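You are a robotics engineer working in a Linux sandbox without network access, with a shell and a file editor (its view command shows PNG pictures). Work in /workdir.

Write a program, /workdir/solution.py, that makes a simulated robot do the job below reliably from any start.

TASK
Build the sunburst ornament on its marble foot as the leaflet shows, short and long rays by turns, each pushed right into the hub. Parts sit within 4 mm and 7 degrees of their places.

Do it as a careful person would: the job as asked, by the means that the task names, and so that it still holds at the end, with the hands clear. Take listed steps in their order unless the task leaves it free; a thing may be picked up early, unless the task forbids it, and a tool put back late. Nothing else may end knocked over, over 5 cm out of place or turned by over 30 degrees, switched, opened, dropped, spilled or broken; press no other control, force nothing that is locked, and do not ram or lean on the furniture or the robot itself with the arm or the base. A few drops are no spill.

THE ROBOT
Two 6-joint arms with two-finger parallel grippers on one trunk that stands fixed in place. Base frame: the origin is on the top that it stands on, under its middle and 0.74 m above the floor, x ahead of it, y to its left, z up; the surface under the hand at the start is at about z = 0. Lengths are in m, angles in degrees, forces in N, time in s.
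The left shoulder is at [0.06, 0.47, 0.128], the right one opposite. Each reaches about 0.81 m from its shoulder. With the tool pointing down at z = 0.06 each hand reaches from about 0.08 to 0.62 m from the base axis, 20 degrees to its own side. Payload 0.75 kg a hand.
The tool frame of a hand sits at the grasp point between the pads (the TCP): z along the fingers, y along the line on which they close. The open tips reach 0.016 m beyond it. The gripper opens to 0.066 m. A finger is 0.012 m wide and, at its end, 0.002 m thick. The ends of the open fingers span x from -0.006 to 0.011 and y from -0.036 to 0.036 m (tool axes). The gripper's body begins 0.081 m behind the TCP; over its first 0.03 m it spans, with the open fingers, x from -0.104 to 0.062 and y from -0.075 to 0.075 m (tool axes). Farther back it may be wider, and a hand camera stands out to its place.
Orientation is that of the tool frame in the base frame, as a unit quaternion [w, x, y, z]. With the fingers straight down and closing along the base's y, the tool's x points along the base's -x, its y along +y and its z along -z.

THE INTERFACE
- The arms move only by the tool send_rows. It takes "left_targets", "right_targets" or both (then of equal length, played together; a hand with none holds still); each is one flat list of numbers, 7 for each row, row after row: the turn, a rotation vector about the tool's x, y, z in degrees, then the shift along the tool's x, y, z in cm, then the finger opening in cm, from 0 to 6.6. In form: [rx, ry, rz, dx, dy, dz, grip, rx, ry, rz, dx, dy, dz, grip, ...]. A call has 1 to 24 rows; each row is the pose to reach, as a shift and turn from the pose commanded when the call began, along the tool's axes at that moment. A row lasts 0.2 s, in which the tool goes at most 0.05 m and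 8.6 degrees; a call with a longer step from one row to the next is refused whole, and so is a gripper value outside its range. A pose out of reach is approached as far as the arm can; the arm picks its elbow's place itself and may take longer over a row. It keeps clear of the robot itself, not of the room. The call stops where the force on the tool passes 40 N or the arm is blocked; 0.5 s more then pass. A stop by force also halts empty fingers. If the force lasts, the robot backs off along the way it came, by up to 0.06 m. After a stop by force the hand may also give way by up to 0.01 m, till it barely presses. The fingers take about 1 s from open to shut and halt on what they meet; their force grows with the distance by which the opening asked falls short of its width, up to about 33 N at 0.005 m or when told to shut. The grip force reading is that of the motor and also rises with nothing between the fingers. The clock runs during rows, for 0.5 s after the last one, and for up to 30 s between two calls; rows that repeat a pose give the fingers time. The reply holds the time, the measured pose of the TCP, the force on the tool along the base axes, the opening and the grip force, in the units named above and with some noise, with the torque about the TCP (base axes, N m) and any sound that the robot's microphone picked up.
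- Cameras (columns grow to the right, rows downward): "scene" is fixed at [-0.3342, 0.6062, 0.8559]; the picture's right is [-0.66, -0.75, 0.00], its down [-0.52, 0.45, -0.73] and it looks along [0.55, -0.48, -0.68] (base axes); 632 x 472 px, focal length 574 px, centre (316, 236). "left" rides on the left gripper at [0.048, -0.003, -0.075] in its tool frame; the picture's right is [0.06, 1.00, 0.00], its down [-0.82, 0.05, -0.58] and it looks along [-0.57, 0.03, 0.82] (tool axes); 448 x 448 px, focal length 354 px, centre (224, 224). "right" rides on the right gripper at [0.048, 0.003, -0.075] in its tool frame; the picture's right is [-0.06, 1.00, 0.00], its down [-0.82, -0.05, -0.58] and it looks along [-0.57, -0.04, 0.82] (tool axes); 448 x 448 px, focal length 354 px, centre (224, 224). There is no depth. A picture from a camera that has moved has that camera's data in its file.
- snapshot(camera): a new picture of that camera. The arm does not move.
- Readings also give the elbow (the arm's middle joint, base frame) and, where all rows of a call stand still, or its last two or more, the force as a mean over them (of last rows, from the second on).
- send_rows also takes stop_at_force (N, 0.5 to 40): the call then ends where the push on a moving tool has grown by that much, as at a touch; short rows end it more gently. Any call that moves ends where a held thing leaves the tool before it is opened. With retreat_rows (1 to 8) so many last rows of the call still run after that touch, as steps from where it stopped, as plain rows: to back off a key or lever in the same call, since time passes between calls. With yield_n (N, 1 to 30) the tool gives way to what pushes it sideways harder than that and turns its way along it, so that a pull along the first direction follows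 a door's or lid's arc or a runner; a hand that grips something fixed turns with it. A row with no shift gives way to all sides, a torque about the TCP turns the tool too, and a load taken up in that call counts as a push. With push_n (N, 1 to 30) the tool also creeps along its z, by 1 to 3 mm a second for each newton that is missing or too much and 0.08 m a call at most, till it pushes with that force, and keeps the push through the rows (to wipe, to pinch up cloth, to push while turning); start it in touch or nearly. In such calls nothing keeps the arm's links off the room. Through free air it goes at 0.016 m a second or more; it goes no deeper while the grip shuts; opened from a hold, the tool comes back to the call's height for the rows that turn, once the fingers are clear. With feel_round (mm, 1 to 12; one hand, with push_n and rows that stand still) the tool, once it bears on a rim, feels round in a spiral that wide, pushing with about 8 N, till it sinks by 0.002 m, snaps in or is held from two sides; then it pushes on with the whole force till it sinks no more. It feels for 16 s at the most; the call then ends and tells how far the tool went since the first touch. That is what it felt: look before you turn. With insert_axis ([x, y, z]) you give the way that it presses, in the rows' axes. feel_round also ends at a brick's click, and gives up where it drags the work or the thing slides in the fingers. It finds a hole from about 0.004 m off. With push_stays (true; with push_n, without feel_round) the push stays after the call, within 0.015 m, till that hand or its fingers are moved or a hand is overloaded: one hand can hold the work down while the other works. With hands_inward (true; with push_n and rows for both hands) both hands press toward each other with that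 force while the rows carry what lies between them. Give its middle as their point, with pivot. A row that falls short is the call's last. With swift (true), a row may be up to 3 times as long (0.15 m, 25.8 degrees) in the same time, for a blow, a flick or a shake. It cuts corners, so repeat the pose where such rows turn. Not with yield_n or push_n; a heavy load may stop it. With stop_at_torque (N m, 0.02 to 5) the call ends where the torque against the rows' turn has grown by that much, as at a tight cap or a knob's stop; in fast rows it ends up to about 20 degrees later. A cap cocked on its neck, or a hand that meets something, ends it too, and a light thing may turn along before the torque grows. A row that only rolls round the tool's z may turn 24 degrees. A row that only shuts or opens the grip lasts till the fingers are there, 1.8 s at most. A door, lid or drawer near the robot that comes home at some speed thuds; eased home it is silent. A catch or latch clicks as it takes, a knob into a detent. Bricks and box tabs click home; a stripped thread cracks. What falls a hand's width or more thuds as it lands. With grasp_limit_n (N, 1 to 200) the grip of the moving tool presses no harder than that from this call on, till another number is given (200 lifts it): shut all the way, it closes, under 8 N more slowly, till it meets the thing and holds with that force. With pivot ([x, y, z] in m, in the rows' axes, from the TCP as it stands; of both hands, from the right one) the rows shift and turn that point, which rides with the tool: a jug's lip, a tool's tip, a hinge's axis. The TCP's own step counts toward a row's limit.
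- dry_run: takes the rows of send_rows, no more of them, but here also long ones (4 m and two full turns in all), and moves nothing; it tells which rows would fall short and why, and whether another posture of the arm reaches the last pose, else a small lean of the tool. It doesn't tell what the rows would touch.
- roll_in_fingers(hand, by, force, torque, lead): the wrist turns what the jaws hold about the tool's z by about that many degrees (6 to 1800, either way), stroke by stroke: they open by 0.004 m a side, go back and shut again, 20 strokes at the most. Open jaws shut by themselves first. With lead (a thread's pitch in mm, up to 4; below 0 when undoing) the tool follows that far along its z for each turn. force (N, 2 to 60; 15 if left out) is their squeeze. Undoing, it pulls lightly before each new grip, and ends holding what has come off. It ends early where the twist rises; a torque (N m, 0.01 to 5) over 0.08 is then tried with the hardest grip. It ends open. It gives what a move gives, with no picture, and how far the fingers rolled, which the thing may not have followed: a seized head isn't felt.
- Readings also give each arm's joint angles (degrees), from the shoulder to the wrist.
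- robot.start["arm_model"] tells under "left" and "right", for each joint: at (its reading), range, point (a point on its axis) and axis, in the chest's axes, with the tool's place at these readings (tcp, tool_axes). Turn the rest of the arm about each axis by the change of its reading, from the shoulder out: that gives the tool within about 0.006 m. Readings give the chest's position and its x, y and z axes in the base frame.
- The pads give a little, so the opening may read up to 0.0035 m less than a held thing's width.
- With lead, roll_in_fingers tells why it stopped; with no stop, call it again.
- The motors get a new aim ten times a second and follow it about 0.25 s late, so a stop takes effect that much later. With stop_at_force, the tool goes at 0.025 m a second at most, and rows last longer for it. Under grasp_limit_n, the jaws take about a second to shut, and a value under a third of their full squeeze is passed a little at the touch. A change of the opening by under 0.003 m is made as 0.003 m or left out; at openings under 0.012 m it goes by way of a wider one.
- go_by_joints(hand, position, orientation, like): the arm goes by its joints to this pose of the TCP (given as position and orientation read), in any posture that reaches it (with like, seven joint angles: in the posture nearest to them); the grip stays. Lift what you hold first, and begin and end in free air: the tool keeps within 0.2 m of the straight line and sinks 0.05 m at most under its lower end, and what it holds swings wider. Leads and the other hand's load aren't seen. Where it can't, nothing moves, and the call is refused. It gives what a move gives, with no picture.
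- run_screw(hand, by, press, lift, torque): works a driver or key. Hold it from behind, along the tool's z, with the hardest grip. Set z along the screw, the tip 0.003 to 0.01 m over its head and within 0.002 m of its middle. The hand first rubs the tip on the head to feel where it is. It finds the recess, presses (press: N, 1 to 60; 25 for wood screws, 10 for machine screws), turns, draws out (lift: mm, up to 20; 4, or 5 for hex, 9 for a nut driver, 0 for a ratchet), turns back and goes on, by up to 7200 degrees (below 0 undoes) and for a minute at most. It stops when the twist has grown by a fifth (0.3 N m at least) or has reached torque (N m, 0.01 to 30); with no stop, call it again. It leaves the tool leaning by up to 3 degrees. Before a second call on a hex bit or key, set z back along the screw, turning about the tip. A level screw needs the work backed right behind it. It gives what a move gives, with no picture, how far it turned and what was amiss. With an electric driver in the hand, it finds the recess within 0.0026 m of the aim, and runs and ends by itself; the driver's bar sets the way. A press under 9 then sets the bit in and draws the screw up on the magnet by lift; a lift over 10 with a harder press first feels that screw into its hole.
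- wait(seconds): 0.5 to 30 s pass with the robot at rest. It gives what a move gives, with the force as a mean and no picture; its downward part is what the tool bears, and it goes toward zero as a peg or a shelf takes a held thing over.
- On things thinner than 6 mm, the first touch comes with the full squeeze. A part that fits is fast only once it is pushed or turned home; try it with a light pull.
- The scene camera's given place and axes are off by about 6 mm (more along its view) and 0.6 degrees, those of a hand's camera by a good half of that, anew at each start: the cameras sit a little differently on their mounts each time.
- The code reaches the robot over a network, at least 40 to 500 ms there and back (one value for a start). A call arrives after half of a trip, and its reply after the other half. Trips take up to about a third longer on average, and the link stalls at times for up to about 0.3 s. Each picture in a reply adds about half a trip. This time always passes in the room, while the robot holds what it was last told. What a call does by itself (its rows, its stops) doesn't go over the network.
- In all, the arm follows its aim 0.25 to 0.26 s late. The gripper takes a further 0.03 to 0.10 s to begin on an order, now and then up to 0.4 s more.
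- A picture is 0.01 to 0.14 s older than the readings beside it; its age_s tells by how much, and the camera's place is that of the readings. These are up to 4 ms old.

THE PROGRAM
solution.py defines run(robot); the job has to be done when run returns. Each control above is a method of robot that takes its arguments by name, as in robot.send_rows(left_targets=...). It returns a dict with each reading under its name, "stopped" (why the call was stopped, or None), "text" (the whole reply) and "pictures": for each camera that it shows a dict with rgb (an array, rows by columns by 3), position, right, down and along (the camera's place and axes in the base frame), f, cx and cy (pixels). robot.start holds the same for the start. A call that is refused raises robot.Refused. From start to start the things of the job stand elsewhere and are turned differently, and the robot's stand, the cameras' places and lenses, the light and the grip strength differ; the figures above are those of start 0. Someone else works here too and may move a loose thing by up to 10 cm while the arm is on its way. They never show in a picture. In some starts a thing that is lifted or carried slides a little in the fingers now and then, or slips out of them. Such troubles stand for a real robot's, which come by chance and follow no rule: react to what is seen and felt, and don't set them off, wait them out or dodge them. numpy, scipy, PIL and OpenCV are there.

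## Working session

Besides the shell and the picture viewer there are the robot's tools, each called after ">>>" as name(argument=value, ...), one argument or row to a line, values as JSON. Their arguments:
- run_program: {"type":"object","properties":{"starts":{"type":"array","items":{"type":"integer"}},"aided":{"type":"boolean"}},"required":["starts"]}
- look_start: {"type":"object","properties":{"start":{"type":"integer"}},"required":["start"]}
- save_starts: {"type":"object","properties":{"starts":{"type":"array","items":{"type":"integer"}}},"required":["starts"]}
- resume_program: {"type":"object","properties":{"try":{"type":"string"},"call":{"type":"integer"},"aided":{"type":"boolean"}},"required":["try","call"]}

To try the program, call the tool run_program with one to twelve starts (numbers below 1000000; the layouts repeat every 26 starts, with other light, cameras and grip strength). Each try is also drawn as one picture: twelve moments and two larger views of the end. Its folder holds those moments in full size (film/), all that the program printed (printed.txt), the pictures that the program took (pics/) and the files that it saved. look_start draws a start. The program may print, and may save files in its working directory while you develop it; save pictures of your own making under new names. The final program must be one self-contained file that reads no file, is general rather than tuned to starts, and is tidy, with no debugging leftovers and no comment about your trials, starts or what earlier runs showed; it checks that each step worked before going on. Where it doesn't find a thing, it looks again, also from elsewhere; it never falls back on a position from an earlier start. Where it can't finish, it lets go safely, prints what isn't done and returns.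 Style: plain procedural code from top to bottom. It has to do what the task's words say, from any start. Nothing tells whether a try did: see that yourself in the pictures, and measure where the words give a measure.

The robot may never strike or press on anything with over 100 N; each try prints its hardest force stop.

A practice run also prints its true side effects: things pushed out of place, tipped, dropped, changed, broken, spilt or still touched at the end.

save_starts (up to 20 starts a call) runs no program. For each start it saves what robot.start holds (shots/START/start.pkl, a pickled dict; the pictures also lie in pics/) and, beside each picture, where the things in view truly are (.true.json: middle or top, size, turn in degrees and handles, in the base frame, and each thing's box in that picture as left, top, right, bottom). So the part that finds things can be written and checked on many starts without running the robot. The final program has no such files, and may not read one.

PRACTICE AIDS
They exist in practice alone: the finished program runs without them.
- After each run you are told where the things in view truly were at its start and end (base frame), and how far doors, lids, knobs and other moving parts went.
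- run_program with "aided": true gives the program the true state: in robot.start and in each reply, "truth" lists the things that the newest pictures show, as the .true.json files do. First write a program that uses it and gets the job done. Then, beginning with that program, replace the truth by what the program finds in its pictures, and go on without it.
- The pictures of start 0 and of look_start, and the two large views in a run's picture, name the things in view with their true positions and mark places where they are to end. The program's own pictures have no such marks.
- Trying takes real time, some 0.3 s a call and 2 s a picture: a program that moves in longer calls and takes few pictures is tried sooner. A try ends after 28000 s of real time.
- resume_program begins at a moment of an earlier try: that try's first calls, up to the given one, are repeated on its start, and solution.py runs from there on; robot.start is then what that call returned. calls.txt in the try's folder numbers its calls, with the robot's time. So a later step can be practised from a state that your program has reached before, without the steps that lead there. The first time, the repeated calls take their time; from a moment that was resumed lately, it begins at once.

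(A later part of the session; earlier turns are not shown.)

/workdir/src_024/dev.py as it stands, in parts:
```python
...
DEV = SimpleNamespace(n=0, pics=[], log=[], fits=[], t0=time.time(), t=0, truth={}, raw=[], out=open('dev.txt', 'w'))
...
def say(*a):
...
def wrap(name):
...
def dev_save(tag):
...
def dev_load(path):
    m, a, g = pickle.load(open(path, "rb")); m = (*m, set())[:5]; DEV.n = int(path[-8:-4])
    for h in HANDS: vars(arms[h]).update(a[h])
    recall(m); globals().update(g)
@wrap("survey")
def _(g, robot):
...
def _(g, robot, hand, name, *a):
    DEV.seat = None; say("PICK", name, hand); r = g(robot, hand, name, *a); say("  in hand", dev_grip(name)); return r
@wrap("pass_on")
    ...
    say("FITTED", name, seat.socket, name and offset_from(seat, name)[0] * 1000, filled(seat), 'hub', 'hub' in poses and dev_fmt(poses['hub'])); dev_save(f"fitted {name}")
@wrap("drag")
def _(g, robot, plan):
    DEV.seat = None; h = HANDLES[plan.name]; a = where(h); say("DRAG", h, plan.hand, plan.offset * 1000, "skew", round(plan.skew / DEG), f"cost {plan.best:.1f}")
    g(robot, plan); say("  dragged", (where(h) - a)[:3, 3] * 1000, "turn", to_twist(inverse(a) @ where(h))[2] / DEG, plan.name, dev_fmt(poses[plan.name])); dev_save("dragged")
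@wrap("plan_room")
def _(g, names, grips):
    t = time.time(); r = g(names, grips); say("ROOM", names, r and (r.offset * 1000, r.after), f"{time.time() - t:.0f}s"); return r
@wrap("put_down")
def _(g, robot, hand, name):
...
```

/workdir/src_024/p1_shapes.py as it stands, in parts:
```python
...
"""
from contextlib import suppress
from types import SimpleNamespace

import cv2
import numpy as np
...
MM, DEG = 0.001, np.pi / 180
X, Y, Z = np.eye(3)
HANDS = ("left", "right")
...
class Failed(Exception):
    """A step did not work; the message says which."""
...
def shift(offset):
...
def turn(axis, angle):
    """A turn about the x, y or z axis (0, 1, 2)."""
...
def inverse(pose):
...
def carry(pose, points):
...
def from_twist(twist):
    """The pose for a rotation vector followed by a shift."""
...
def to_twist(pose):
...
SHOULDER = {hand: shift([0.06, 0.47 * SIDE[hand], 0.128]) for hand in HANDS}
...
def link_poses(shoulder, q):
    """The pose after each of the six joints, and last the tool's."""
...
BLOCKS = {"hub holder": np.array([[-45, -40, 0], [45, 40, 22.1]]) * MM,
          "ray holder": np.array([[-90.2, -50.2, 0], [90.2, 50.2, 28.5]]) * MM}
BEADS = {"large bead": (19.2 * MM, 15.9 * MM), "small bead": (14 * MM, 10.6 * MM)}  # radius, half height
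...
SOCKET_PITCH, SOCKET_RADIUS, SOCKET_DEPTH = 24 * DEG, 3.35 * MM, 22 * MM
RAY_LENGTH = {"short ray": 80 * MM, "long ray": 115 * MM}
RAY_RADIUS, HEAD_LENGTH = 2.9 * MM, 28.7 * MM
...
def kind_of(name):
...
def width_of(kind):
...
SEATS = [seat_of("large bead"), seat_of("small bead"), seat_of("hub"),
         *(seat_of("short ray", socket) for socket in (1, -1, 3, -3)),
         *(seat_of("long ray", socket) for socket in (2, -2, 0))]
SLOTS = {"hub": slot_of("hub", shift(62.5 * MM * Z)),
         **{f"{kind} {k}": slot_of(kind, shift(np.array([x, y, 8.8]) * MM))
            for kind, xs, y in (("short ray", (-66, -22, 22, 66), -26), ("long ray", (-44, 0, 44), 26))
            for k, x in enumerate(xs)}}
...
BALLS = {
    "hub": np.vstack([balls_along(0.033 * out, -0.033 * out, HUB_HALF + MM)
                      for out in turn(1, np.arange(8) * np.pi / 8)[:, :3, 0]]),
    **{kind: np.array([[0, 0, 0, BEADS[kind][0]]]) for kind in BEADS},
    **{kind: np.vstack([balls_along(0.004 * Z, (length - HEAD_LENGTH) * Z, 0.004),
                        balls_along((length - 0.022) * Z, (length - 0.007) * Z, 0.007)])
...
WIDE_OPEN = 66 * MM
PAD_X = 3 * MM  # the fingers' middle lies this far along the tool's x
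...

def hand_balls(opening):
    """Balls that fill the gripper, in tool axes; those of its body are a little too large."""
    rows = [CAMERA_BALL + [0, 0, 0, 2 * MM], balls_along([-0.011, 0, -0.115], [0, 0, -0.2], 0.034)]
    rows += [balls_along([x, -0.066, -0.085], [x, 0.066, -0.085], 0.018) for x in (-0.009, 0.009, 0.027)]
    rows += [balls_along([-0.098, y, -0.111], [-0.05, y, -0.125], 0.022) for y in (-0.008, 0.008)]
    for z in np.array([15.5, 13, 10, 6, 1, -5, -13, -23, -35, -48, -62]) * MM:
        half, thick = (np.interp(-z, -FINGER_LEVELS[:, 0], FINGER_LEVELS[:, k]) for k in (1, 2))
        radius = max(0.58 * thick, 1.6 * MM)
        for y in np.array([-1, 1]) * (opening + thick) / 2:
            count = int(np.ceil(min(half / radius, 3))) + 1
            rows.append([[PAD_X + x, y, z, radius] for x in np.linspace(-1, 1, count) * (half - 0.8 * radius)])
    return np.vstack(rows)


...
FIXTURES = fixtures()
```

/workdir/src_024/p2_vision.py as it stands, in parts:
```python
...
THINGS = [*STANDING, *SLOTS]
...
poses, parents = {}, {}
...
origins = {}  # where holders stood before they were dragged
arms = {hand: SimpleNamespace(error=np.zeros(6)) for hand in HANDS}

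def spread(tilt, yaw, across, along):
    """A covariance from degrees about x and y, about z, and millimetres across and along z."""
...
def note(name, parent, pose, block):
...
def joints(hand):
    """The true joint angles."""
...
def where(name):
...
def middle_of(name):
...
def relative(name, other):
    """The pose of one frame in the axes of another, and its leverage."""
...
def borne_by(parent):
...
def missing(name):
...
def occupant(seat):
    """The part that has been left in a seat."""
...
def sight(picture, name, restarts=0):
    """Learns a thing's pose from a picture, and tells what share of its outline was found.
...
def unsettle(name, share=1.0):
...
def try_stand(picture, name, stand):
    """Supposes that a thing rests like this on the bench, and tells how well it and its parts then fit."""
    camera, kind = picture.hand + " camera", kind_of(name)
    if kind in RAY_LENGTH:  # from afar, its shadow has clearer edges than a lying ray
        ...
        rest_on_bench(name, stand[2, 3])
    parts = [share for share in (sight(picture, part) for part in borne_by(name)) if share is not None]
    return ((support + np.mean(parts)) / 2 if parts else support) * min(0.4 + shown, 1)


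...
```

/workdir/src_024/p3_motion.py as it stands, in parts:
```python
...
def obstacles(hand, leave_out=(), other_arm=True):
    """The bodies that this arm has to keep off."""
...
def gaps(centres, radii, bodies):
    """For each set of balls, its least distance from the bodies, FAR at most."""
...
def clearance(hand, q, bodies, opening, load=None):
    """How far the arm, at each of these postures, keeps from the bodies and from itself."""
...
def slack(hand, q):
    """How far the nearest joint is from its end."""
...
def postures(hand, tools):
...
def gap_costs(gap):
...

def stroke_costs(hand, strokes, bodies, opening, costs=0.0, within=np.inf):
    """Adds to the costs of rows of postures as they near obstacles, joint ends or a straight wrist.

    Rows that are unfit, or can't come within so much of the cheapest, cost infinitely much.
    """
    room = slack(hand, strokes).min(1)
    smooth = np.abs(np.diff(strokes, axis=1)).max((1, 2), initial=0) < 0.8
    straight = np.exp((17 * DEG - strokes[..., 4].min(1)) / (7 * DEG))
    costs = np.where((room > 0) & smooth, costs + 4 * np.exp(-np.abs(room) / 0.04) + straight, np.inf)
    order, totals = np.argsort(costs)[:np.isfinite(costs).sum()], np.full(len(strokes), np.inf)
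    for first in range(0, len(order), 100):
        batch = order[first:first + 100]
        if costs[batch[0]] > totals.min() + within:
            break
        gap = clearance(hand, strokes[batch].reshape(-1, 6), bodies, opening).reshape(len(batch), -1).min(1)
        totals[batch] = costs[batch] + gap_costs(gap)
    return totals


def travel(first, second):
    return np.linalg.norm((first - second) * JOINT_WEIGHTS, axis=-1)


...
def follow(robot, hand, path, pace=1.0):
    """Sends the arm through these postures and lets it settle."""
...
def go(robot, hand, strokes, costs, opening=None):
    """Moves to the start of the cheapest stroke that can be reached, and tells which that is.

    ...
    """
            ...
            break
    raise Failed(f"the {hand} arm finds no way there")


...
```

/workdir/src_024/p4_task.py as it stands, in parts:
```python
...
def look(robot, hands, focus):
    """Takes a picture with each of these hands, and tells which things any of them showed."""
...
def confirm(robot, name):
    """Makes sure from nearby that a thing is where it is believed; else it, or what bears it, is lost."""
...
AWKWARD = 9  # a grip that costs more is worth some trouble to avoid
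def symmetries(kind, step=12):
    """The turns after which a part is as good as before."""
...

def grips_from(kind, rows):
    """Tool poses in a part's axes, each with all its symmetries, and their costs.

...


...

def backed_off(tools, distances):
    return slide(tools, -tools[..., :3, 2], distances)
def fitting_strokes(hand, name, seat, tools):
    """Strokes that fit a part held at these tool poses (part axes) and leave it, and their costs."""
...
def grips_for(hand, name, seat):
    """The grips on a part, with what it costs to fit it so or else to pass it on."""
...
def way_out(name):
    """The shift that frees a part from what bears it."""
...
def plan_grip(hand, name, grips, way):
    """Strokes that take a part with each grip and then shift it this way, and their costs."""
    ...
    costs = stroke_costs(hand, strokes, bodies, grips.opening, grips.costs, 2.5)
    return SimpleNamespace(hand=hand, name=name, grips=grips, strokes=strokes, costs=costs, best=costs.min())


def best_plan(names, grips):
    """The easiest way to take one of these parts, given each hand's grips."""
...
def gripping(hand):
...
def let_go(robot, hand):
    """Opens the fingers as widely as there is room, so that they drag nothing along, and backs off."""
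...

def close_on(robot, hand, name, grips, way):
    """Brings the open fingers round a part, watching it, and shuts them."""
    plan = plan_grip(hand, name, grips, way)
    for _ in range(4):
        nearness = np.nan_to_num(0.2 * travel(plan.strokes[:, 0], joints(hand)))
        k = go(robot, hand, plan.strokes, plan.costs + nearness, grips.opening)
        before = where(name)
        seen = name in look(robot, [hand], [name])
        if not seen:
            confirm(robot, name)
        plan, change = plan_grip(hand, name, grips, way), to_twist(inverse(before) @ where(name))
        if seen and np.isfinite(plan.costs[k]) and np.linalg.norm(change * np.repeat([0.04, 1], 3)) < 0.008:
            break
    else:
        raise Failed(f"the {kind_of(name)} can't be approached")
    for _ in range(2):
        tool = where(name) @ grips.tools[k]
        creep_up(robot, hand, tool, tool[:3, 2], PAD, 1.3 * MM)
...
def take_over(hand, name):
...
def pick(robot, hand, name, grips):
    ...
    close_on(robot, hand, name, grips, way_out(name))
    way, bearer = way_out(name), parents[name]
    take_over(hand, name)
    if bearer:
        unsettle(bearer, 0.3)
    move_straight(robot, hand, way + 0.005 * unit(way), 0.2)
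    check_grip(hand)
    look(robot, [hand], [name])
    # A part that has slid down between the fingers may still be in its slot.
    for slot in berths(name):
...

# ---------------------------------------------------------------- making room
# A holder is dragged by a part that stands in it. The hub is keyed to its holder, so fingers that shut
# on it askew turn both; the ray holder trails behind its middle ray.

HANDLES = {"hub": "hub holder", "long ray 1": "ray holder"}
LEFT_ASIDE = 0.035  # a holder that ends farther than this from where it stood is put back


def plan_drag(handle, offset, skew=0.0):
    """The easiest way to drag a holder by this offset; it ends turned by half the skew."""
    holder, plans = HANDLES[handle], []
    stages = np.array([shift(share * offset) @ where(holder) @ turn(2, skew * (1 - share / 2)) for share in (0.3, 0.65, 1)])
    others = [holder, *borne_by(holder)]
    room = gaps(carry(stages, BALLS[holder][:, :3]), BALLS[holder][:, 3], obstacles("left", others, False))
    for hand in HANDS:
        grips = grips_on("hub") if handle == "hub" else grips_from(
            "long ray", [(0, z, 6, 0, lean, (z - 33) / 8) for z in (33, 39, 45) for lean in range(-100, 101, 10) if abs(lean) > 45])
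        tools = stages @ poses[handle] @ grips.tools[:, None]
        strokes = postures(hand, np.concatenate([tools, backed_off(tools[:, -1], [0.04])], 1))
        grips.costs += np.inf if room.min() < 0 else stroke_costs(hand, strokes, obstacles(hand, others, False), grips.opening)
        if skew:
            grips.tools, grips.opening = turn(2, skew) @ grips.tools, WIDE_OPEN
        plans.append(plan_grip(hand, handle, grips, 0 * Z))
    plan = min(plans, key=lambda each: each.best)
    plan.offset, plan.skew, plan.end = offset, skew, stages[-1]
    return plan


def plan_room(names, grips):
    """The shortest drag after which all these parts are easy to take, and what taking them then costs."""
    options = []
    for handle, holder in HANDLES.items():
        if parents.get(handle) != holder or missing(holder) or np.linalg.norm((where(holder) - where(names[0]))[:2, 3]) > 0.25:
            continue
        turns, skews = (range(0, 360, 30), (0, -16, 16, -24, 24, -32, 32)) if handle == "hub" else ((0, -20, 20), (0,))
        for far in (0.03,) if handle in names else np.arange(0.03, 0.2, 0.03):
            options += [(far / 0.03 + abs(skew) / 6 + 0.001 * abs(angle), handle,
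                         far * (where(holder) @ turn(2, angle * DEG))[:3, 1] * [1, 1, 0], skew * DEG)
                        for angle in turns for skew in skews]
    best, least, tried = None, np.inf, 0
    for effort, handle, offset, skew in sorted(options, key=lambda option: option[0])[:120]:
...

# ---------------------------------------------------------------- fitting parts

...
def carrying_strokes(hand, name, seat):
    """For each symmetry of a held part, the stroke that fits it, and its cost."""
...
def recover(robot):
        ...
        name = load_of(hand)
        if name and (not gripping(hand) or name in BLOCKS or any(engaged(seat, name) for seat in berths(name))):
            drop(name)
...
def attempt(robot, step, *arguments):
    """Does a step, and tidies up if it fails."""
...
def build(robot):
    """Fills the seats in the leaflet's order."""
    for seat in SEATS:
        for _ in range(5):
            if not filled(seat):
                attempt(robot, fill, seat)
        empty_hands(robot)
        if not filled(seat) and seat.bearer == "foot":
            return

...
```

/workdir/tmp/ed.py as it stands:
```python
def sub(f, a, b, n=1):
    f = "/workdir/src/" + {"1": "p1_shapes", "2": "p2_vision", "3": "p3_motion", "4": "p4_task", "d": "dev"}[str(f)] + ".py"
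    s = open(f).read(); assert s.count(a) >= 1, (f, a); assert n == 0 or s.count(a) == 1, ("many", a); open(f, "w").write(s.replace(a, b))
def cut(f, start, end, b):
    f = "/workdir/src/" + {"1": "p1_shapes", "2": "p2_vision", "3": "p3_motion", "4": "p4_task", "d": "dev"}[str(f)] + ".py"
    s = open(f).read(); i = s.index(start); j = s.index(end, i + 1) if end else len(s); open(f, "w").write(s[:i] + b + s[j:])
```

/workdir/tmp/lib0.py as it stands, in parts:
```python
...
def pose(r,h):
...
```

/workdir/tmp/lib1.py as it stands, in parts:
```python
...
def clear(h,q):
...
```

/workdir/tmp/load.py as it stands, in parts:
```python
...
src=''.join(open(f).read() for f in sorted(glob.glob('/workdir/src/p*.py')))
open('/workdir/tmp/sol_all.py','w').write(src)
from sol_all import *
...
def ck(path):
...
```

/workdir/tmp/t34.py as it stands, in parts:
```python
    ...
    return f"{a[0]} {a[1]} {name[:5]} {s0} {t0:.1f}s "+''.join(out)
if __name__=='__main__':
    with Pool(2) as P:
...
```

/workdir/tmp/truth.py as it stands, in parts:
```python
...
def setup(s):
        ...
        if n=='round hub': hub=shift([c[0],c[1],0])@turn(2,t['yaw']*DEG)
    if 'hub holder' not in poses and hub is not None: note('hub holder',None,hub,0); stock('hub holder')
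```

```bash
cd /workdir/tmp; cat > t40.py <<'E'
from truth import *
setup(22)
D=pickle.load(open('/workdir/runs/026_start22/scan.pkl','rb'))
for j,nm in ((slice(1,2),'stub'),(slice(2,3),'mast'),(slice(3,7),'bases')):
  print(nm)
  G=np.array([[clearance(h,q[None],FIXTURES[k],0.044)[0] for k in (slice(1,2),slice(2,3),slice(3,7))] for h,q,b,_ in D]); B=np.array([d[2] for d in D])
  k={'stub':0,'mast':1,'bases':2}[nm]; sel=G.argmin(1)==k
  for lo in range(-4,30,2):
    s=sel&(G[:,k]>=lo*MM)&(G[:,k]<(lo+2)*MM); print(f"{lo}:{B[s].sum()}/{s.sum()}",end=' ')
  print()
balls=hand_balls(0.044)
for (h,q,b,_),g in list(zip(D,G)):
    if b and g.min()>0.012:
        fr=link_poses(SHOULDER[h],q); c=carry(fr[6],balls[:,:3]); r=np.hypot(c[:,0],c[:,1])-balls[:,3]; i=r.argmin()
        print(h[0],(q/DEG).round(),(g*1000).round(),'ball',(balls[i]*1000).round(),'at',(c[i]*1000).round(),round(r[i]*1000))
E
python3 t40.py | head -40
```

```text
stub
-4:0/8 -2:2/13 0:0/32 2:1/19 4:1/20 6:0/22 8:2/28 10:0/50 12:0/48 14:0/51 16:1/54 18:0/54 20:0/50 22:0/80 24:1/72 26:0/77 28:0/75 
mast
-4:1/1 -2:2/4 0:0/4 2:1/2 4:0/3 6:0/2 8:0/2 10:0/5 12:0/4 14:0/6 16:0/5 18:0/5 20:0/8 22:0/7 24:0/4 26:0/5 28:0/3 
bases
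-4:8/19 -2:2/19 0:10/33 2:6/33 4:18/41 6:7/41 8:3/39 10:13/55 12:5/41 14:5/43 16:11/55 18:7/53 20:6/41 22:2/45 24:1/38 26:5/62 28:1/49 
l [ -1. -14. 159. -67.  85. -45.] [40. 40. 15.] ball [ 7. 23. 16.  2.] at [134. 273. 137.] 303
l [-42. -25. 158. -61.  48. -87.] [40. 40. 14.] ball [ 7. 23. 16.  2.] at [ 93. 229.  77.] 245
l [-50. -25. 161. -57.  54. -68.] [40. 40. 16.] ball [  7. -23.  16.   2.] at [ 66. 238.  55.] 246
l [ -46.  -24.  157.  -74.   62. -101.] [40. 40. 12.] ball [ 7. 23. 16.  2.] at [ 48. 202. 133.] 206
l [-33. -26. 151. -59.  64. -92.] [40. 40. 27.] ball [ 7. 23. 16.  2.] at [108. 225. 129.] 248
l [-47. -18. 155. -43.  64. -82.] [40. 40. 17.] ball [ 55.   0. -82.  14.] at [ 94. 268. 152.] 270
l [-38. -24. 159. -54.  52. -45.] [40. 40. 22.] ball [  7. -23.  16.   2.] at [118. 239.  60.] 265
l [-13.  17. 161. -77.  83.  91.] [40. 40. 20.] ball [ -1. -23.  16.   2.] at [117. 240.  92.] 265
l [-28.   9. 159. -66.  85.  86.] [40. 40. 19.] ball [ -1. -23.  16.   2.] at [ 45. 253. 106.] 256
l [-75.  38.  71. -24. 101. -19.] [25. 40. 40.] ball [ 27. -66. -85.  18.] at [ 77. -10. 165.] 60
l [-39.   4. 148. -44.  85. -80.] [40. 40. 18.] ball [ 55.   0. -82.  14.] at [125. 263. 136.] 277
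l [-37.  15. 144. -48.  75. -70.] [40. 40. 14.] ball [  7. -23.  16.   2.] at [ 83. 249.   8.] 261
l [-29.   9. 144. -45.  96. -77.] [40. 40. 27.] ball [  7. -23.  16.   2.] at [ 78. 274.  85.] 283
l [-39.   9. 146. -50.  70. -85.] [40. 40. 19.] ball [  7. -23.  16.   2.] at [ 89. 246.   8.] 260
l [-40.   2. 147. -53.  99. -80.] [40. 40. 14.] ball [ 12. -26.  -5.   5.] at [ 53. 259. 120.] 259
l [ -41.   15.  146.  -55.   80. -100.] [40. 40. 13.] ball [ 7. 23. 16.  2.] at [ 38. 247.  67.] 249
l [-34.  21. 139. -45.  95. -74.] [40. 40. 23.] ball [  7. -23.  16.   2.] at [ 77. 260.  54.] 270
l [ -44.    7.  146.  -44.   77. -101.] [40. 40. 14.] ball [ 55.   0. -82.  14.] at [129. 242.  96.] 261
l [-34.   4. 147. -48.  99. -53.] [40. 40. 20.] ball [  7. -23.  16.   2.] at [ 52. 268. 116.] 271
l [ -32.    9.  145.  -57.   93. -102.] [40. 40. 16.] ball [  7. -23.  16.   2.] at [ 79. 241.  84.] 252
l [-44.  15. 146. -69.  85. -64.] [40. 40. 16.] ball [  7. -23.  16.   2.] at [ 49. 194.  63.] 199
l [-20. -18. 154. -49.  67. -54.] [40. 40. 17.] ball [  7. -23.  16.   2.] at [155. 267.  67.] 307
l [-63.  -5. 153. -70.  64. -70.] [40. 40. 28.] ball [ 14. -27. -13.   6.] at [ 19. 203.  73.] 198
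l [ -51.  -11.  156.  -86.   84. -102.] [40. 40. 20.] ball [  7. -23.  16.   2.] at [ 17. 190. 143.] 189
l [-54.  -4. 160. -89.  82. -92.] [40. 40. 19.] ball [  7. -23.  16.   2.] at [ -1. 196. 111.] 194
l [ -49.  -12.  146.  -63.   85. -102.] [40. 40. 20.] ball [  7. -23.  16.   2.] at [ 31. 213. 127.] 214
l [-67. -11. 153. -78.  73. -95.] [40. 40. 28.] ball [ 16. -29. -23.   8.] at [  2. 204. 120.] 197
l [-71. -32. 162. -65.  44. -59.] [40. 40. 16.] ball [  7. -23.  16.   2.] at [  6. 216.  82.] 215
l [-13.  17. 161. -77.  83.  91.] [40. 40. 20.] ball [ -1. -23.  16.   2.] at [117. 240.  92.] 265
l [ -9.   5. 154. -65.  88.  28.] [40. 40. 26.] ball [  7. -23.  16.   2.] at [144. 251. 123.] 288
l [-28.   9. 159. -66.  85.  86.] [40. 40. 19.] ball [ -1. -23.  16.   2.] at [ 45. 253. 106.] 256
l [ -58.   -8.  154.  -68.   45. -111.] [40. 40. 21.] ball [ 7. 23. 16.  2.] at [ 41. 199.  40.] 202
l [ -46.  -19.  162.  -96.   47. -115.] [40. 40. 20.] ball [-1. 23. 16.  2.] at [106. 177. 104.] 205
l [-42.  -8. 153. -57.  81. -51.] [40. 40. 23.] ball [  7. -23.  16.   2.] at [ 37. 240.  94.] 241
```

```bash
cd /workdir/tmp; cat > t41.py <<'E'
from truth import *
setup(22)
D=pickle.load(open('/workdir/runs/026_start22/scan.pkl','rb'))
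B=np.array([d[2] for d in D]); balls=hand_balls(0.044)
def seg(c,a,b):
    t=np.clip((c-a)@(b-a)/((b-a)@(b-a)),0,1); return np.linalg.norm(c-a-t[:,None]*(b-a),axis=1)
F=[]
for h,q,b,_ in D:
    fr=link_poses(SHOULDER[h],q); c=carry(fr[6],balls[:,:3]); S=SHOULDER[h][:3,3]
    up=seg(c,fr[1][:3,3],carry(fr[1],0.3*Z[None])[0])-balls[:,3]
    tur=seg(c,S*[1,1,0],S)-balls[:,3]
    fo=seg(c,fr[2][:3,3],carry(fr[2],0.2*X[None])[0])-balls[:,3]
    F.append([up.min(),tur.min(),fo[balls[:,2]>-0.14].min(),up.argmin(),tur.argmin(),clearance(h,q[None],FIXTURES[1:3],0.044)[0]])
F=np.array(F); far=F[:,5]>0.03
for k,nm in enumerate(('upper','turret','fore')):
    print(nm,end=' ')
    for lo in range(20,170,6):
        s=far&(F[:,k]>=lo*MM)&(F[:,k]<(lo+6)*MM)
        if s.any(): print(f"{lo}:{B[s].sum()}/{s.sum()}",end=' ')
    print()
for i in np.flatnonzero(B&far)[::6]: print((D[i][1]/DEG).round(),(F[i,:3]*1000).round(),(balls[int(F[i,3])]*1000).round(),(balls[int(F[i,4])]*1000).round())
ck('/workdir/runs/024_start22/ck0081.pkl')
seat=SEATS[1]; g=grips_for('left','small bead',seat); p=plan_grip('left','small bead',g,way_out('small bead'))
for k in np.argsort(p.costs)[:3]:
    print(p.costs[k],(p.strokes[k]/DEG).round(),[clearance('left',p.strokes[k],[b],g.opening).min().round(3) for b in FIXTURES])
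E
python3 t41.py
```

```text
upper 38:0/2 56:0/1 68:2/12 74:6/38 80:21/69 86:14/61 92:25/118 98:12/125 104:11/91 110:8/72 116:3/53 122:3/48 128:2/11 134:1/4 140:2/2 
turret 50:0/1 56:0/1 68:6/15 74:15/43 80:22/71 86:24/74 92:15/108 98:13/128 104:4/76 110:6/74 116:1/57 122:4/46 128:0/11 134:0/2 
fore 56:0/1 68:0/2 74:0/5 80:0/13 86:4/18 92:4/34 98:4/49 104:16/74 110:16/91 116:13/90 122:16/96 128:11/90 134:17/84 140:7/44 146:2/16 
[-58.  -5. 163. -87.  71. -39.] [114. 107. 122.] [   0.    0. -200.   34.] [ -98.    8. -111.   22.]
[-51. -23. 160. -62.  56. -80.] [ 82.  73. 131.] [ -98.    8. -111.   22.] [ -98.    8. -111.   22.]
[ -36.  -20.  153.  -48.   57. -107.] [ 74.  73. 127.] [ -98.    8. -111.   22.] [ -98.    8. -111.   22.]
[-22.   5. 161. -69.  74.  49.] [113.  89. 119.] [ 55.   0. -82.  14.] [ 27.  66. -85.  18.]
[-32.   9. 149. -57.  91. -69.] [106.  89.  99.] [ -98.    8. -111.   22.] [ -98.    8. -111.   22.]
[ -41.   15.  146.  -55.   80. -100.] [ 95.  87. 107.] [ -98.    8. -111.   22.] [ -98.    8. -111.   22.]
[-44.  15. 146. -69.  85. -64.] [146. 120. 107.] [ -98.    8. -111.   22.] [ -98.    8. -111.   22.]
[-57. -11. 161. -76.  80. -54.] [103.  89. 113.] [ -82.    8. -116.   22.] [ -98.    8. -111.   22.]
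[-64. -15. 160. -68.  75. -64.] [ 89.  74. 116.] [ -98.    8. -111.   22.] [ -98.    8. -111.   22.]
[-68. -43. 165. -70.  60. -71.] [ 76.  72. 128.] [ -82.    8. -116.   22.] [ -98.    8. -111.   22.]
[ -6.   7. 167. -80.  84.  78.] [ 95.  95. 105.] [   0.    0. -200.   34.] [   0.    0. -200.   34.]
[ -9.   5. 154. -65.  88.  28.] [104.  99. 107.] [ 27.  66. -85.  18.] [ 27.  66. -85.  18.]
[ -38.   -4.  154.  -64.   68. -112.] [ 72.  71. 115.] [ -98.    8. -111.   22.] [ -98.    8. -111.   22.]
[ 58. -42. 168.  90.  59.  50.] [ 86.  86. 131.] [   0.    0. -200.   34.] [   0.    0. -200.   34.]
[ 44.  11. 157. 105.  67.  78.] [142. 128. 122.] [   0.    0. -200.   34.] [ -98.    8. -111.   22.]
[ 44. -29. 166.  70.  57. 150.] [ 77.  77. 113.] [ -82.    8. -116.   22.] [ -82.    8. -116.   22.]
[ 62.  -8. 161.  60.  52.  16.] [ 95.  84. 137.] [ 27. -66. -85.  18.] [ -9. -66. -85.  18.]
[ 75. -33. 160.  45.  45.  27.] [ 85.  83. 141.] [ 27. -66. -85.  18.] [ 27. -66. -85.  18.]
[ 37. -27. 163.  63.  62. -33.] [ 97.  88. 130.] [ 27. -66. -85.  18.] [ 27. -66. -85.  18.]
14.461745250747537 [[-70.  21. 126. -73.  66. 157.]
 [-74.  23. 126. -76.  64. 158.]
 [-76.  24. 125. -79.  62. 159.]
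 [-76.  22. 125. -78.  63. 157.]] [np.float64(0.002), np.float64(0.006), np.float64(0.029), np.float64(0.04), np.float64(0.04), np.float64(0.04), np.float64(0.04)]
inf [[ -70.   42.  145. -118.   94.  174.]
 [ -75.   42.  143. -124.   93.  172.]
 [ -79.   41.  141. -128.   92.  170.]
 [ -79.   38.  143. -128.   91.  168.]] [np.float64(-0.051), np.float64(0.02), np.float64(0.04), np.float64(0.04), np.float64(0.04), np.float64(0.04), np.float64(0.04)]
inf [[ -80.   44.  152. -140.  103.  179.]
 [ -85.   43.  149. -145.  101.  175.]
 [ -88.   42.  147. -148.   98.  173.]
 [ -88.   38.  148. -148.   96.  171.]] [np.float64(-0.051), np.float64(0.005), np.float64(0.005), np.float64(0.004), np.float64(0.005), np.float64(0.005), np.float64(0.005)]
```

```bash
cd /workdir/tmp; cat > t42.py <<'E'
from load import *
R=[]
for f in glob.glob('/workdir/runs/02[24]_*/log.pkl'):
    for n,h,aim,read,F,tq,load,goal,ris in pickle.load(open(f,'rb')): R.append([*(read/DEG),np.linalg.norm(F)])
R=np.array(R)
for lo in range(40,130,5):
    s=(R[:,2]>=lo)&(R[:,2]<lo+5)
    if s.any(): print(lo,s.sum(),np.percentile(R[s,6],[50,90,100]).round())
for n,h,aim,read,F,tq,load,goal,ris in pickle.load(open('/workdir/runs/024_start8/log.pkl','rb')):
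    if 113<n<130: print(n,(read/DEG).round(),F,tq)
E
python3 t42.py; cd ..; cat runs/02[24]_*/dev.txt | grep -c PASS;  cat runs/019_*/dev.txt | grep -c PASS
```

```text
40 19 [23. 30. 31.]
45 46 [21. 25. 31.]
50 66 [18. 24. 27.]
55 88 [19. 25. 27.]
60 91 [17. 23. 25.]
65 68 [15. 20. 25.]
70 105 [13. 18. 23.]
75 142 [12. 17. 20.]
80 117 [10. 16. 19.]
85 95 [10. 14. 21.]
90 387 [ 8. 12. 20.]
95 203 [ 8. 13. 21.]
100 162 [ 8. 12. 15.]
105 168 [ 9. 12. 19.]
110 199 [ 8. 11. 16.]
115 158 [ 9. 11. 15.]
120 162 [ 7. 11. 14.]
125 144 [ 6. 11. 16.]
114 [  71.   51.   66.  101.   32. -118.] [-4.3, -16.2, 4.6] [0.09, 0.0, 0.38]
116 [  73.   60.   51.   93.   29. -106.] [-3.9, -18.7, 5.6] [-0.02, -0.01, 0.22]
117 [  73.   60.   51.   93.   29. -107.] [-4.7, -18.9, 6.4] [0.09, 0.17, 0.27]
118 [  73.   59.   50.   92.   29. -106.] [-5.0, -20.7, 5.8] [0.08, 0.2, 0.31]
121 [ 73.  59.  49.  85.  29. -97.] [5.6, 20.3, -23.1] [0.02, -0.02, -0.3]
129 [  75.   -0.  132.  150.   27. -160.] [5.2, 12.2, -6.7] [0.12, -0.07, 0.17]
19
13
```

```bash
cd /workdir/tmp; cat > e8.py <<'E'
from ed import *
# ---- vision: a holder is only accepted together with what stands on it
sub(2,'''    parts = [share for share in (sight(picture, part) for part in borne_by(name)) if share is not None]
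    return ((support + np.mean(parts)) / 2 if parts else support) * min(0.4 + shown, 1)
''','''    if name in BLOCKS and borne_by(name):  # only its parts tell which way round a holder stands
        parts = [share for share in (sight(picture, part) for part in borne_by(name)) if share is not None]
        support = (support + np.mean(parts)) / 2 if any(parts) else 0
    return support * min(0.4 + shown, 1)
''')
sub(1,'''def hand_balls(opening):''','''@lru_cache(8)
def hand_balls(opening):''')
sub(1,'''from contextlib import suppress
''','''from contextlib import suppress
from functools import lru_cache
from itertools import product
''')
sub(2,'arms = {hand: SimpleNamespace(error=np.zeros(6)) for hand in HANDS}','arms = {hand: SimpleNamespace(error=np.zeros(6), dead_ends=[]) for hand in HANDS}')
# ---- motion
cut(3,'def stroke_costs(','def travel(','''def stroke_costs(hand, strokes, bodies, opening, costs=0.0, within=np.inf):
    """Adds to the costs of rows of postures as they near obstacles, joint ends, or a straight wrist or elbow.

    Rows that are unfit, or can't come within so much of the cheapest, cost infinitely much.
    """
    room = slack(hand, strokes).min(1)
    smooth = np.abs(np.diff(strokes, axis=1)).max((1, 2), initial=0) < 0.8
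    costs = costs + np.exp((np.radians([52, 17]) - strokes[..., [2, 4]].min(1)) / (7 * DEG)).sum(1)
    costs += sum(3.0 * (travel(strokes[:, 0], posture) < 0.25) for posture in arms[hand].dead_ends)
    costs = np.where((room > 0) & smooth, costs + 4 * np.exp(-np.abs(room) / 0.04), np.inf)
    order, totals = np.argsort(costs)[:np.isfinite(costs).sum()], np.full(len(strokes), np.inf)
    for first in range(0, len(order), 200):
        batch = order[first:first + 200]
        if costs[batch[0]] > totals.min() + within:
            break
        batch = batch[clearance(hand, strokes[batch, 2], bodies, opening) > 0]
        gap = clearance(hand, strokes[batch].reshape(-1, 6), bodies, opening)
        totals[batch] = costs[batch] + gap_costs(gap.reshape(len(batch), strokes.shape[1]).min(1))
    return totals


''')
sub(3,'''            break
    raise Failed(f"the {hand} arm finds no way there")''','''            break
    arms[hand].dead_ends += tried
    raise Failed(f"the {hand} arm finds no way there")''')
# ---- grips
cut(4,'def grips_from(','def backed_off(','''def grips_from(rows, frames, width):
    """Tool poses for gripping something this wide, each in all the frames, and their costs.

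    A row gives x and z of the pads in the frame, how far out on the fingers that is, roll, lean and cost.
    """
    x, z, out, roll, lean, costs = np.array(rows, float).T
    tools = (shift(np.outer(x, X) * MM + np.outer(z, Z) * MM) @ turn(0, roll * DEG) @ turn(1, lean * DEG + np.pi)
             @ shift(-PAD_X * X - np.outer(out, Z) * MM))
    return SimpleNamespace(tools=(frames @ tools[:, None]).reshape(-1, 4, 4), costs=np.repeat(costs, len(frames)),
                           opening=width + 0.016, skew=0)


def grip_rows(kind):
    """The ways to hold a part; the deep grips hold best."""
    if kind in BEADS:
        return [(0, 0, out, roll, lean, cost + (lean / 80) ** 2 + abs(roll) / 10)
                for out, cost in ((4, 0), (9, 0.7), (12.5, 2.5)) for lean in range(-90, 91, 6) for roll in (-12, 0, 12)]
    if kind == "hub":
        spots = (0, 10), (0, 22), (0, 30), (-14, 26), (14, 26), (-25, 15), (25, 15)
        return [(x, z, 9, 0, lean, (lean / 110) ** 2 + (z - 10) / 12 + abs(x) / 14)
                for x, z in spots for lean in range(-90, 91, 5)]
    top = RAY_LENGTH[kind] / MM
    by_head = [(0, top - below, out, 0, lean, cost + min(((lean + 15) / 55) ** 2, 1.5))
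               for below, out, cost in ((16, 2, 0), (14, 8, 0.8), (10, 8, 2), (15, 12.5, 2.5))
               for lean in range(-120, 121, 10)]
    return by_head + [(0, z, 6, 0, side * lean, 1.5) for z in ((37,) if top < 100 else (50, 68))
                      for lean in range(70 if z < 40 else 60, 121, 10) for side in (-1, 1)]


def grips_on(kind):
    return grips_from(grip_rows(kind), symmetries(kind), width_of(kind))


def skewed(grips, skew):
    """The same grips turned about the part's z: the fingers open fully, and turn the part as they shut."""
    return SimpleNamespace(tools=turn(2, skew) @ grips.tools, costs=grips.costs + abs(skew) / (7 * DEG),
                           opening=WIDE_OPEN, skew=skew)


''')
cut(4,'def close_on(','    for _ in range(2):\n        tool = where(name)','''def close_on(robot, hand, name, grips, way):
    """Brings the open fingers round a part, watching it, and shuts them."""
    plan, confirmed = plan_grip(hand, name, grips, way), False
    for _ in range(4):
        nearness = np.nan_to_num(0.2 * travel(plan.strokes[:, 0], joints(hand)))
        k = go(robot, hand, plan.strokes, plan.costs + nearness, grips.opening)
        before = where(name)
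        seen = name in look(robot, [hand], [name]) or confirmed and not missing(name)
        if not seen:
            confirm(robot, name)
            confirmed = True
        plan, change = plan_grip(hand, name, grips, way), to_twist(inverse(before) @ where(name))
        if seen and np.isfinite(plan.costs[k]) and np.linalg.norm(change * np.repeat([0.04, 1], 3)) < 0.008:
            break
    else:
        raise Failed(f"the {kind_of(name)} can't be approached")
''')
sub(4,'''    way, bearer = way_out(name), parents[name]
    take_over(hand, name)
    if bearer:
        unsettle(bearer, 0.3)
''','''    way, bearer = way_out(name), parents[name]
    poses[name] = poses[name] @ turn(2, grips.skew)
    take_over(hand, name)
    if grips.skew:
        displace(bearer, poses[bearer] @ turn(2, 0.8 * grips.skew))
    elif bearer:
        unsettle(bearer, 0.3)
''')
cut(4,'# ---------------------------------------------------------------- making room','# ---------------------------------------------------------------- fitting parts','''# ---------------------------------------------------------------- making room

def displace(holder, pose):
    """Notes that a holder has slid over the bench to about this pose."""
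    origins.setdefault(holder, poses[holder])
    flat = shift(pose[:3, 3] * [1, 1, 0]) @ turn(2, np.arctan2(pose[1, 0], pose[0, 0]))
    note(holder, None, flat, spread(0.02, 4, 3, 0.05))


def handles_of(holder):
    """Grips in which a holder can't swivel: on two long rays at once, on the keyed hub, or on the hub's pin."""
    if holder == "hub holder" and parents["hub"] == holder:
        return grips_from(grip_rows("hub"), poses["hub"] @ symmetries("hub"), width_of("hub"))
    if holder == "hub holder":
        rows = [(0, 33, 12, 0, lean, (lean / 60) ** 2) for lean in range(-60, 61, 10)]
        return grips_from(rows, turn(2, np.arange(4) * np.pi / 2), 8 * MM)
    rows = [(0, z, 4, 0, lean, (z - 34) / 8) for z in (34, 40, 46) for lean in range(-100, 101, 5) if abs(lean) > 40]
    slots = [SLOTS[f"long ray {k}"] for k in range(3)]
    frames = [(first.pose + second.pose) / 2 @ turn(2, side * np.pi / 2) for side in (-1, 1)
              for first, second in zip(slots, slots[1:]) if occupant(first) and occupant(second)]
    return grips_from(rows, np.reshape(frames, (-1, 4, 4)), 50 * MM)


def stages_to(holder, end, count):
    change = to_twist(inverse(where(holder)) @ end)
    return where(holder) @ from_twist(np.outer(np.linspace(0, 1, count + 1)[1:], change))


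def way_is_clear(holder, end):
    balls, bodies = BALLS[holder], obstacles("left", [holder, *borne_by(holder)], False)
    room = gaps(carry(stages_to(holder, end, 8), balls[:, :3]), balls[:, 3], bodies[1:])
    return room.min() > 0 and room[-1] > 5 * MM


def plan_drag(holder, end):
    """The easiest way to drag a holder to this pose."""
    plans = []
    for hand in HANDS:
        grips, bodies = handles_of(holder), obstacles(hand, [holder, *borne_by(holder)], False)
        tools = stages_to(holder, end, 3) @ grips.tools[:, None]
        strokes = postures(hand, np.concatenate([tools, backed_off(tools[:, -1], [0.04])], 1))
        grips.costs += stroke_costs(hand, strokes, bodies, grips.opening)
        plans.append(plan_grip(hand, holder, grips, 0 * Z))
    plan = min(plans, key=lambda each: each.best)
    plan.end = end
    return plan


def plan_room(names, grips, least):
    """The drag that best frees all these parts, if it and the hardest grip after it cost less than the least."""
    best = None
    for holder in BLOCKS:
        if missing(holder) or np.linalg.norm(middle_of(holder) - middle_of(names[0])) > 0.3:
            continue
        start = poses[holder]
        for far, yaw, bearing in product(np.arange(0.04, 0.27, 0.04), (0, -25, 25), range(0, 360, 30)):
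            effort = 2 + far / 0.08 + abs(yaw) / 30
            end = shift(far * turn(2, bearing * DEG)[:3, 0]) @ start @ turn(2, yaw * DEG)
            if effort > least - 2 or not way_is_clear(holder, end):
                continue
            poses[holder], after = end, 0
            for name in names:
                after = max(after, best_plan([name], grips).best) if effort + after < least else after
            poses[holder] = start
            plan = plan_drag(holder, end) if effort + after < least else None
            if plan and effort + after + plan.best / 2 < least:
                best, least = plan, effort + after + plan.best / 2
    return best


def drag(robot, plan):
    """Drags a holder over the bench as planned, and looks where it has got to."""
    hand, holder = plan.hand, plan.name
    close_on(robot, hand, holder, plan.grips, 0 * Z)
    held = relative(holder, hand)[0]
    try:
        follow(robot, hand, postures(hand, shift(2 * MM * Z) @ stages_to(holder, plan.end, 20) @ inverse(held)), 0.2)
    finally:
        displace(holder, where(hand) @ held)
    for part in borne_by(holder):
        unsettle(part)
    let_go(robot, hand)
    confirm(robot, holder)


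def put_back(robot, holder):
    """Drags a holder back to where it stood, or as near to there as the arms get."""
    for _ in range(2):
        if holder not in origins or missing(holder):
            return
        change = to_twist(inverse(where(holder)) @ origins[holder]) * [0, 0, 1, 1, 1, 0]
        excess = max(np.linalg.norm(change[3:]) / 0.04, abs(change[2]) / (24 * DEG))
        if excess < 1:
            return
        ends = [where(holder) @ from_twist(change * (1 - left / excess)) for left in (0, 0.25, 0.5, 0.75)]
        plans = [plan_drag(holder, end) for end in ends if way_is_clear(holder, end)]
        plan = min(enumerate(plans), key=lambda each: each[0] + each[1].best, default=(0, None))[1]
        if plan is None or np.isinf(plan.best):
            raise Failed(f"the {holder} can't be put back")
        drag(robot, plan)


def fetch(robot, names, seat):
    """Picks up the one of these parts that is easiest to take and fit, and makes room for that if need be."""
    grips = {hand: grips_for(hand, names[0], seat) for hand in HANDS}
    plan = best_plan(names, grips)
    if plan.best > AWKWARD and parents[names[0]] == "hub holder":
        for skew in np.radians([16, -16, 24, -24, 32, -32, 40, -40]):
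            other = best_plan(names, {hand: skewed(grips[hand], skew) for hand in HANDS})
            plan = other if other.best < plan.best else plan
    elif plan.best > AWKWARD:
        room = plan_room(names, grips, min(plan.best + 2, 30))
        if room:
            drag(robot, room)
            plan = best_plan(names, grips)
    if np.isinf(plan.best):
        raise Failed(f"no {seat.kind} is in reach")
    pick(robot, plan.hand, plan.name, plan.grips)
    return plan.name


''')
sub(4,'''    for seat in SEATS:
        for _ in range(5):
''','''    for seat in SEATS:
        for arm in arms.values():
            arm.dead_ends = []
        if seat.kind in RAY_LENGTH:
            attempt(robot, put_back, "hub holder" if seat.kind == "short ray" else "ray holder")
        for _ in range(5):
''')
sub(4,'''    for handle, holder in HANDLES.items():
        if parents.get(handle) == holder and not missing(holder):
            attempt(robot, put_back, handle)
''','''    for holder in BLOCKS:
        attempt(robot, put_back, holder)
''')
sub(4,'''(not gripping(hand) or name in BLOCKS or any(''','''(not gripping(hand) or any(''')
sub(4,'''grips=grips, strokes=strokes, costs=costs, best=costs.min())''','''grips=grips, strokes=strokes, costs=costs,
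                           best=costs.min(initial=np.inf))''')
cut('d','@wrap("drag")','@wrap("put_down")','''@wrap("drag")
def _(g, robot, plan):
    DEV.seat = None; h = plan.name; a = where(h); say("DRAG", h, plan.hand, (plan.end - a)[:3, 3] * 1000, "turn", round(to_twist(inverse(a) @ plan.end)[2] / DEG), f"cost {plan.best:.1f}")
    g(robot, plan); say("  dragged", (where(h) - a)[:3, 3] * 1000, "turn", round(to_twist(inverse(a) @ where(h))[2] / DEG, 1)); dev_save("dragged")
@wrap("plan_room")
def _(g, names, grips, least):
    t = time.time(); r = g(names, grips, least); say("ROOM", names, least, r is not None, f"{time.time() - t:.0f}s"); return r
''')
sub('d','say("PICK", name, hand);','say("PICK", name, hand, "skew", round(a[0].skew / DEG));')
sub('d','''globals().update(g)''','''globals().update(g)
    for h in HANDS: arms[h].dead_ends = []''')
E
python3 e8.py; cat > feas.py <<'E'
from truth import *
def seq(s,jit=None,upto=10):
    setup(s); origins.clear(); out=[]; t0=time.time(); tag=['']
    if jit: jit()
    def drag(robot,p):
        a=where(p.name); tag[0]+=f"<{p.name[0]} {((p.end-a)[:2,3]*1000).round()} {to_twist(inverse(a)@p.end)[2]/DEG:.0f} {p.hand[0]}{p.best:.1f}>"; displace(p.name,p.end)
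    def pick(robot,hand,name,grips):
        plan=plan_grip(hand,name,grips,way_out(name)); b=parents[name]
        note(name,hand,inverse(turn(2,-grips.skew)@grips.tools[plan.costs.argmin()]),0)
        if grips.skew: displace(b,poses[b]@turn(2,.8*grips.skew)); tag[0]+=f"<sk{grips.skew/DEG:.0f}>"
        tag[0]+=f"{hand[0]}{plan.best:.1f}"
    M.drag,M.pick=drag,pick
    for seat in SEATS[:upto]:
        tag[0]=''; t=time.time()
        names=[n for n in THINGS if kind_of(n)==seat.kind and parents[n]!=seat.bearer]
        try:
            if seat.kind in RAY_LENGTH: put_back(None,"hub holder" if seat.kind=="short ray" else "ray holder")
        except Failed as e: tag[0]+='<NOBACK>'
        try:
            name=fetch(None,names,seat); own=carrying_strokes(parents[name],name,seat)[2].min(); tag[0]+='P' if own>AWKWARD else f'/{own:.0f}' if own>4 else ''
        except Failed as e: name=names[0]; tag[0]+='FAIL'
        out.append(tag[0]+(f"({time.time()-t:.0f}s)" if time.time()-t>8 else ''))
        note(name,seat.bearer,seat.pose,0)
    print(s,*out,f"{time.time()-t0:.0f}s",flush=True)
if __name__=='__main__':
    for s in map(int,sys.argv[1:]): seq(s)
E
python3 -c "import load" && (timeout 550 python3 feas.py 22 14 4 2 > a.txt 2>&1 & timeout 550 python3 feas.py 25 19 8 11 > b.txt 2>&1; wait; cat a.txt b.txt)
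```

```text
Traceback (most recent call last):
  File "/workdir/tmp/feas.py", line 1, in <module>
    from truth import *
  File "/workdir/tmp/truth.py", line 1, in <module>
    from load import *
  File "/workdir/tmp/load.py", line 8, in <module>
    RAYS=[n for n in SLOTS if n!='hub']
                     ^^^^^
NameError: name 'SLOTS' is not defined
25 r5.1 <h [120.   0.] 0 l2.1>l7.0(42s) l3.7 <h [-120.    0.] 0 l3.4>r2.8 <r [240.   0.] 0 r2.4>l1.9(44s) r1.4 l2.6 <r [-240.   -0.] 0 r2.4>r1.5 r7.2 r1.7 100s
19 l5.2 l4.6 r4.7 r5.4 <r [240.   0.] 0 r2.3>l1.7(25s) r1.4 l3.9 <r [-240.    0.] 0 r2.3>r1.7 r7.3 r2.1 37s
8 l5.2 l4.5 r5.4 r2.8 <r [200.   0.] 25 r2.3>r2.7(24s) r1.4 l3.9 <r [-200.    0.] -25 r2.2>r1.6 r7.3 r1.8 34s
11 l5.2 r4.5 <sk-24>l10.2/5 r1.4 r2.9 r1.9 r8.5P r1.4 l4.9 r1.7 14s
```

```bash
cd /workdir/tmp; python3 - <<'E'
s=open('load.py').read()
s=s.replace("open('/workdir/tmp/sol_all.py','w').write(src)","if open('/workdir/tmp/sol_all.py').read()!=src:\n    open(f'/tmp/s{os.getpid()}','w').write(src); os.system(f'mv /tmp/s{os.getpid()} /workdir/tmp/sol_all.py')")
open('load.py','w').write(s)
E
export OMP_NUM_THREADS=1 OPENBLAS_NUM_THREADS=1; (timeout 570 python3 feas.py 22 14 4 2 0 1 3 6 7 9 10 > a.txt 2>&1 & timeout 570 python3 feas.py 12 13 15 16 17 18 20 21 23 24 31 > b.txt 2>&1; wait; cat a.txt b.txt)
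```

```text
22 l5.1 FAIL(27s) r3.7 r3.1 <r [240.   0.] 0 r2.3>r2.7(24s) r1.4 l2.7 <r [-240.    0.] 0 r2.2>r1.6 r7.4 r1.7 62s
14 r5.1 <h [ 35. -20.] 0 l1.6>l4.8(33s) l4.0 <h [-35.  20.] 0 l2.5>r1.9 r8.6P r3.7 <r [173. 100.] -25 r2.4>l2.0(24s) <r [-165.  -95.] 24 r2.4>r1.4 r7.5 r1.7 68s
4 l5.1 l4.5 <sk32>l9.5 <h [0. 0.] -26 l7.7>r1.6 l1.7 r2.1 l5.8 r1.5 l2.3 r2.0 18s
2 l4.9 l4.4 <sk24>l5.6 r1.7 l4.2 r5.3 <r [120.   0.] -25 r2.2>l2.1(28s) <r [-120.    0.] 25 r2.2>r1.5 l4.8 r2.5 41s
0 r5.1 <h [120.   0.] 0 l1.7>l5.3(26s) l3.7 <h [-120.    0.] 0 l3.3>r1.4 r2.7 r1.4 l3.7 r1.4 l3.9 r1.7 41s
1 l5.1 l4.6 r5.5 r1.7 l2.8 r1.4 r7.8P r1.4 l4.1 r1.7 18s
3 l5.7 l5.9 l3.9 r1.6 l4.5 r2.0 r8.6P r1.5 l4.9 r1.7 15s
6 r5.1 l4.4 l4.0 r1.5 r3.5 r1.4 l4.6 r1.4 r7.8 r1.7 19s
Traceback (most recent call last):
  File "/workdir/tmp/feas.py", line 26, in <module>
    for s in map(int,sys.argv[1:]): seq(s)
                                    ~~~^^^
  File "/workdir/tmp/feas.py", line 15, in seq
    names=[n for n in THINGS if kind_of(n)==seat.kind and parents[n]!=seat.bearer]
                                                          ~~~~~~~^^^
KeyError: 'large bead'
12 l5.2 r4.5 l4.1 r1.4 l2.4 r1.4 r7.8P r1.4 l2.7 r1.7 21s
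13 l5.1 r4.4 r5.5 r1.4 r3.0 r3.2 <r [160.   0.] 0 r2.8>l2.3(23s) <r [-160.    0.] 0 r2.8>r1.4 r7.2 r1.7 37s
15 r5.1 l4.5 r3.8 r1.5 r3.4 r1.4 r7.8P r1.4 r7.8P r1.7 20s
16 l4.9 l9.4(74s) l2.4 r1.6 l3.2 r2.0 r5.5P r1.5 l1.7 l1.9 88s
17 l5.2 l4.8 l4.0 r1.4 l2.6 r1.5 r7.9P r1.4 l2.9 r1.7 17s
18 l4.9 l4.5 l2.4 r1.6 l6.1 r2.1 r7.2P r1.5 l1.7 l1.9 15s
20 l5.2 l4.4 l4.1 r2.0 <r [160.   0.] 0 r2.2>l1.9(44s) r1.4 l2.2 <r [-160.   -0.] 0 r2.2>r1.5 r7.2 r1.7 59s
21 r5.3 l4.5 l5.2 r1.8 l2.9 r1.4 l5.5 r1.4 l4.0 r1.7 18s
23 l5.0 l5.7 l2.7 l1.8 l2.6 r2.0 r6.5P r1.6 l2.0 l2.2 15s
24 l6.2 l4.5 l3.7 r1.4 r2.9 r1.6 l5.6 r1.4 l3.2 r1.7 16s
31 l5.1 <h [40.  0.] 0 l1.6>l6.1(25s) l4.0 r1.9 l6.3 r2.2 <r [139.  80.] -25 r2.3>l2.1(25s) <r [-130.  -75.] 23 r2.3>r1.4 r7.5 r1.7 61s
```

```bash
cd /workdir/tmp; cat > t43.py <<'E'
from truth import *
setup(22); note('large bead','foot',SEATS[0].pose,0)
for pos in ([-0.034,0.083],[-0.06,0.1],[-0.07,0.2]):
  note('small bead',None,shift([*pos,0.0106]),0)
  for tilt in (0,15,25,35):
    row=[]
    for az in (-20,15,50):
        w=shift(where('small bead')[:3,3]+0.0106*Z)@turn(2,az*DEG)@turn(1,tilt*DEG)@shift(-0.012*Z)
        seat=SimpleNamespace(kind='long ray',socket=0,bearer='small bead',pose=inverse(where('small bead'))@w,depth=0.012)
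        g=grips_on('long ray'); c=[(fitting_strokes(h,'long ray 0',seat,g.tools)[1]+g.costs).min() for h in HANDS]
        gr={h:grips_for(h,'long ray 0',seat) for h in HANDS}; p=best_plan(['long ray 0','long ray 1','long ray 2'],gr)
        row.append(f"l{c[0]:.1f} r{c[1]:.1f} fetch {p.hand[0]}{p.best:.1f} |")
    print(pos,tilt,*row)
E
python3 t43.py
```

```text
[-0.034, 0.083] 0 l4.2 rinf fetch r5.0 | l4.3 rinf fetch r5.0 | l4.4 rinf fetch r5.0 |
[-0.034, 0.083] 15 l6.3 rinf fetch r5.0 | l1.6 r13.0 fetch l6.7 | l1.3 rinf fetch r5.0 |
[-0.034, 0.083] 25 l5.7 rinf fetch r5.0 | l0.8 r7.5 fetch r8.0 | l0.8 r11.4 fetch l7.1 |
[-0.034, 0.083] 35 l4.3 rinf fetch r5.0 | l0.3 r4.9 fetch r6.2 | l0.5 r9.6 fetch r8.0 |
[-0.06, 0.1] 0 l8.0 rinf fetch r5.0 | l8.4 rinf fetch r5.0 | l9.0 rinf fetch r5.0 |
[-0.06, 0.1] 15 l3.8 rinf fetch r5.0 | l2.6 rinf fetch r5.0 | l3.3 rinf fetch r5.0 |
[-0.06, 0.1] 25 l2.9 rinf fetch r5.0 | l1.5 rinf fetch r5.0 | l1.8 rinf fetch r5.0 |
[-0.06, 0.1] 35 l2.8 rinf fetch r5.0 | l0.7 rinf fetch r5.0 | l1.1 rinf fetch r5.0 |
[-0.07, 0.2] 0 l2.8 rinf fetch r5.0 | l2.9 rinf fetch r5.0 | l3.1 rinf fetch r5.0 |
[-0.07, 0.2] 15 l1.3 rinf fetch l5.0 | l0.9 rinf fetch r5.0 | l1.1 rinf fetch r5.0 |
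[-0.07, 0.2] 25 l0.7 rinf fetch r5.0 | l0.4 rinf fetch r5.0 | l1.1 rinf fetch r5.0 |
[-0.07, 0.2] 35 l0.4 rinf fetch r5.0 | l0.1 rinf fetch r5.0 | l0.4 rinf fetch r5.0 |
```

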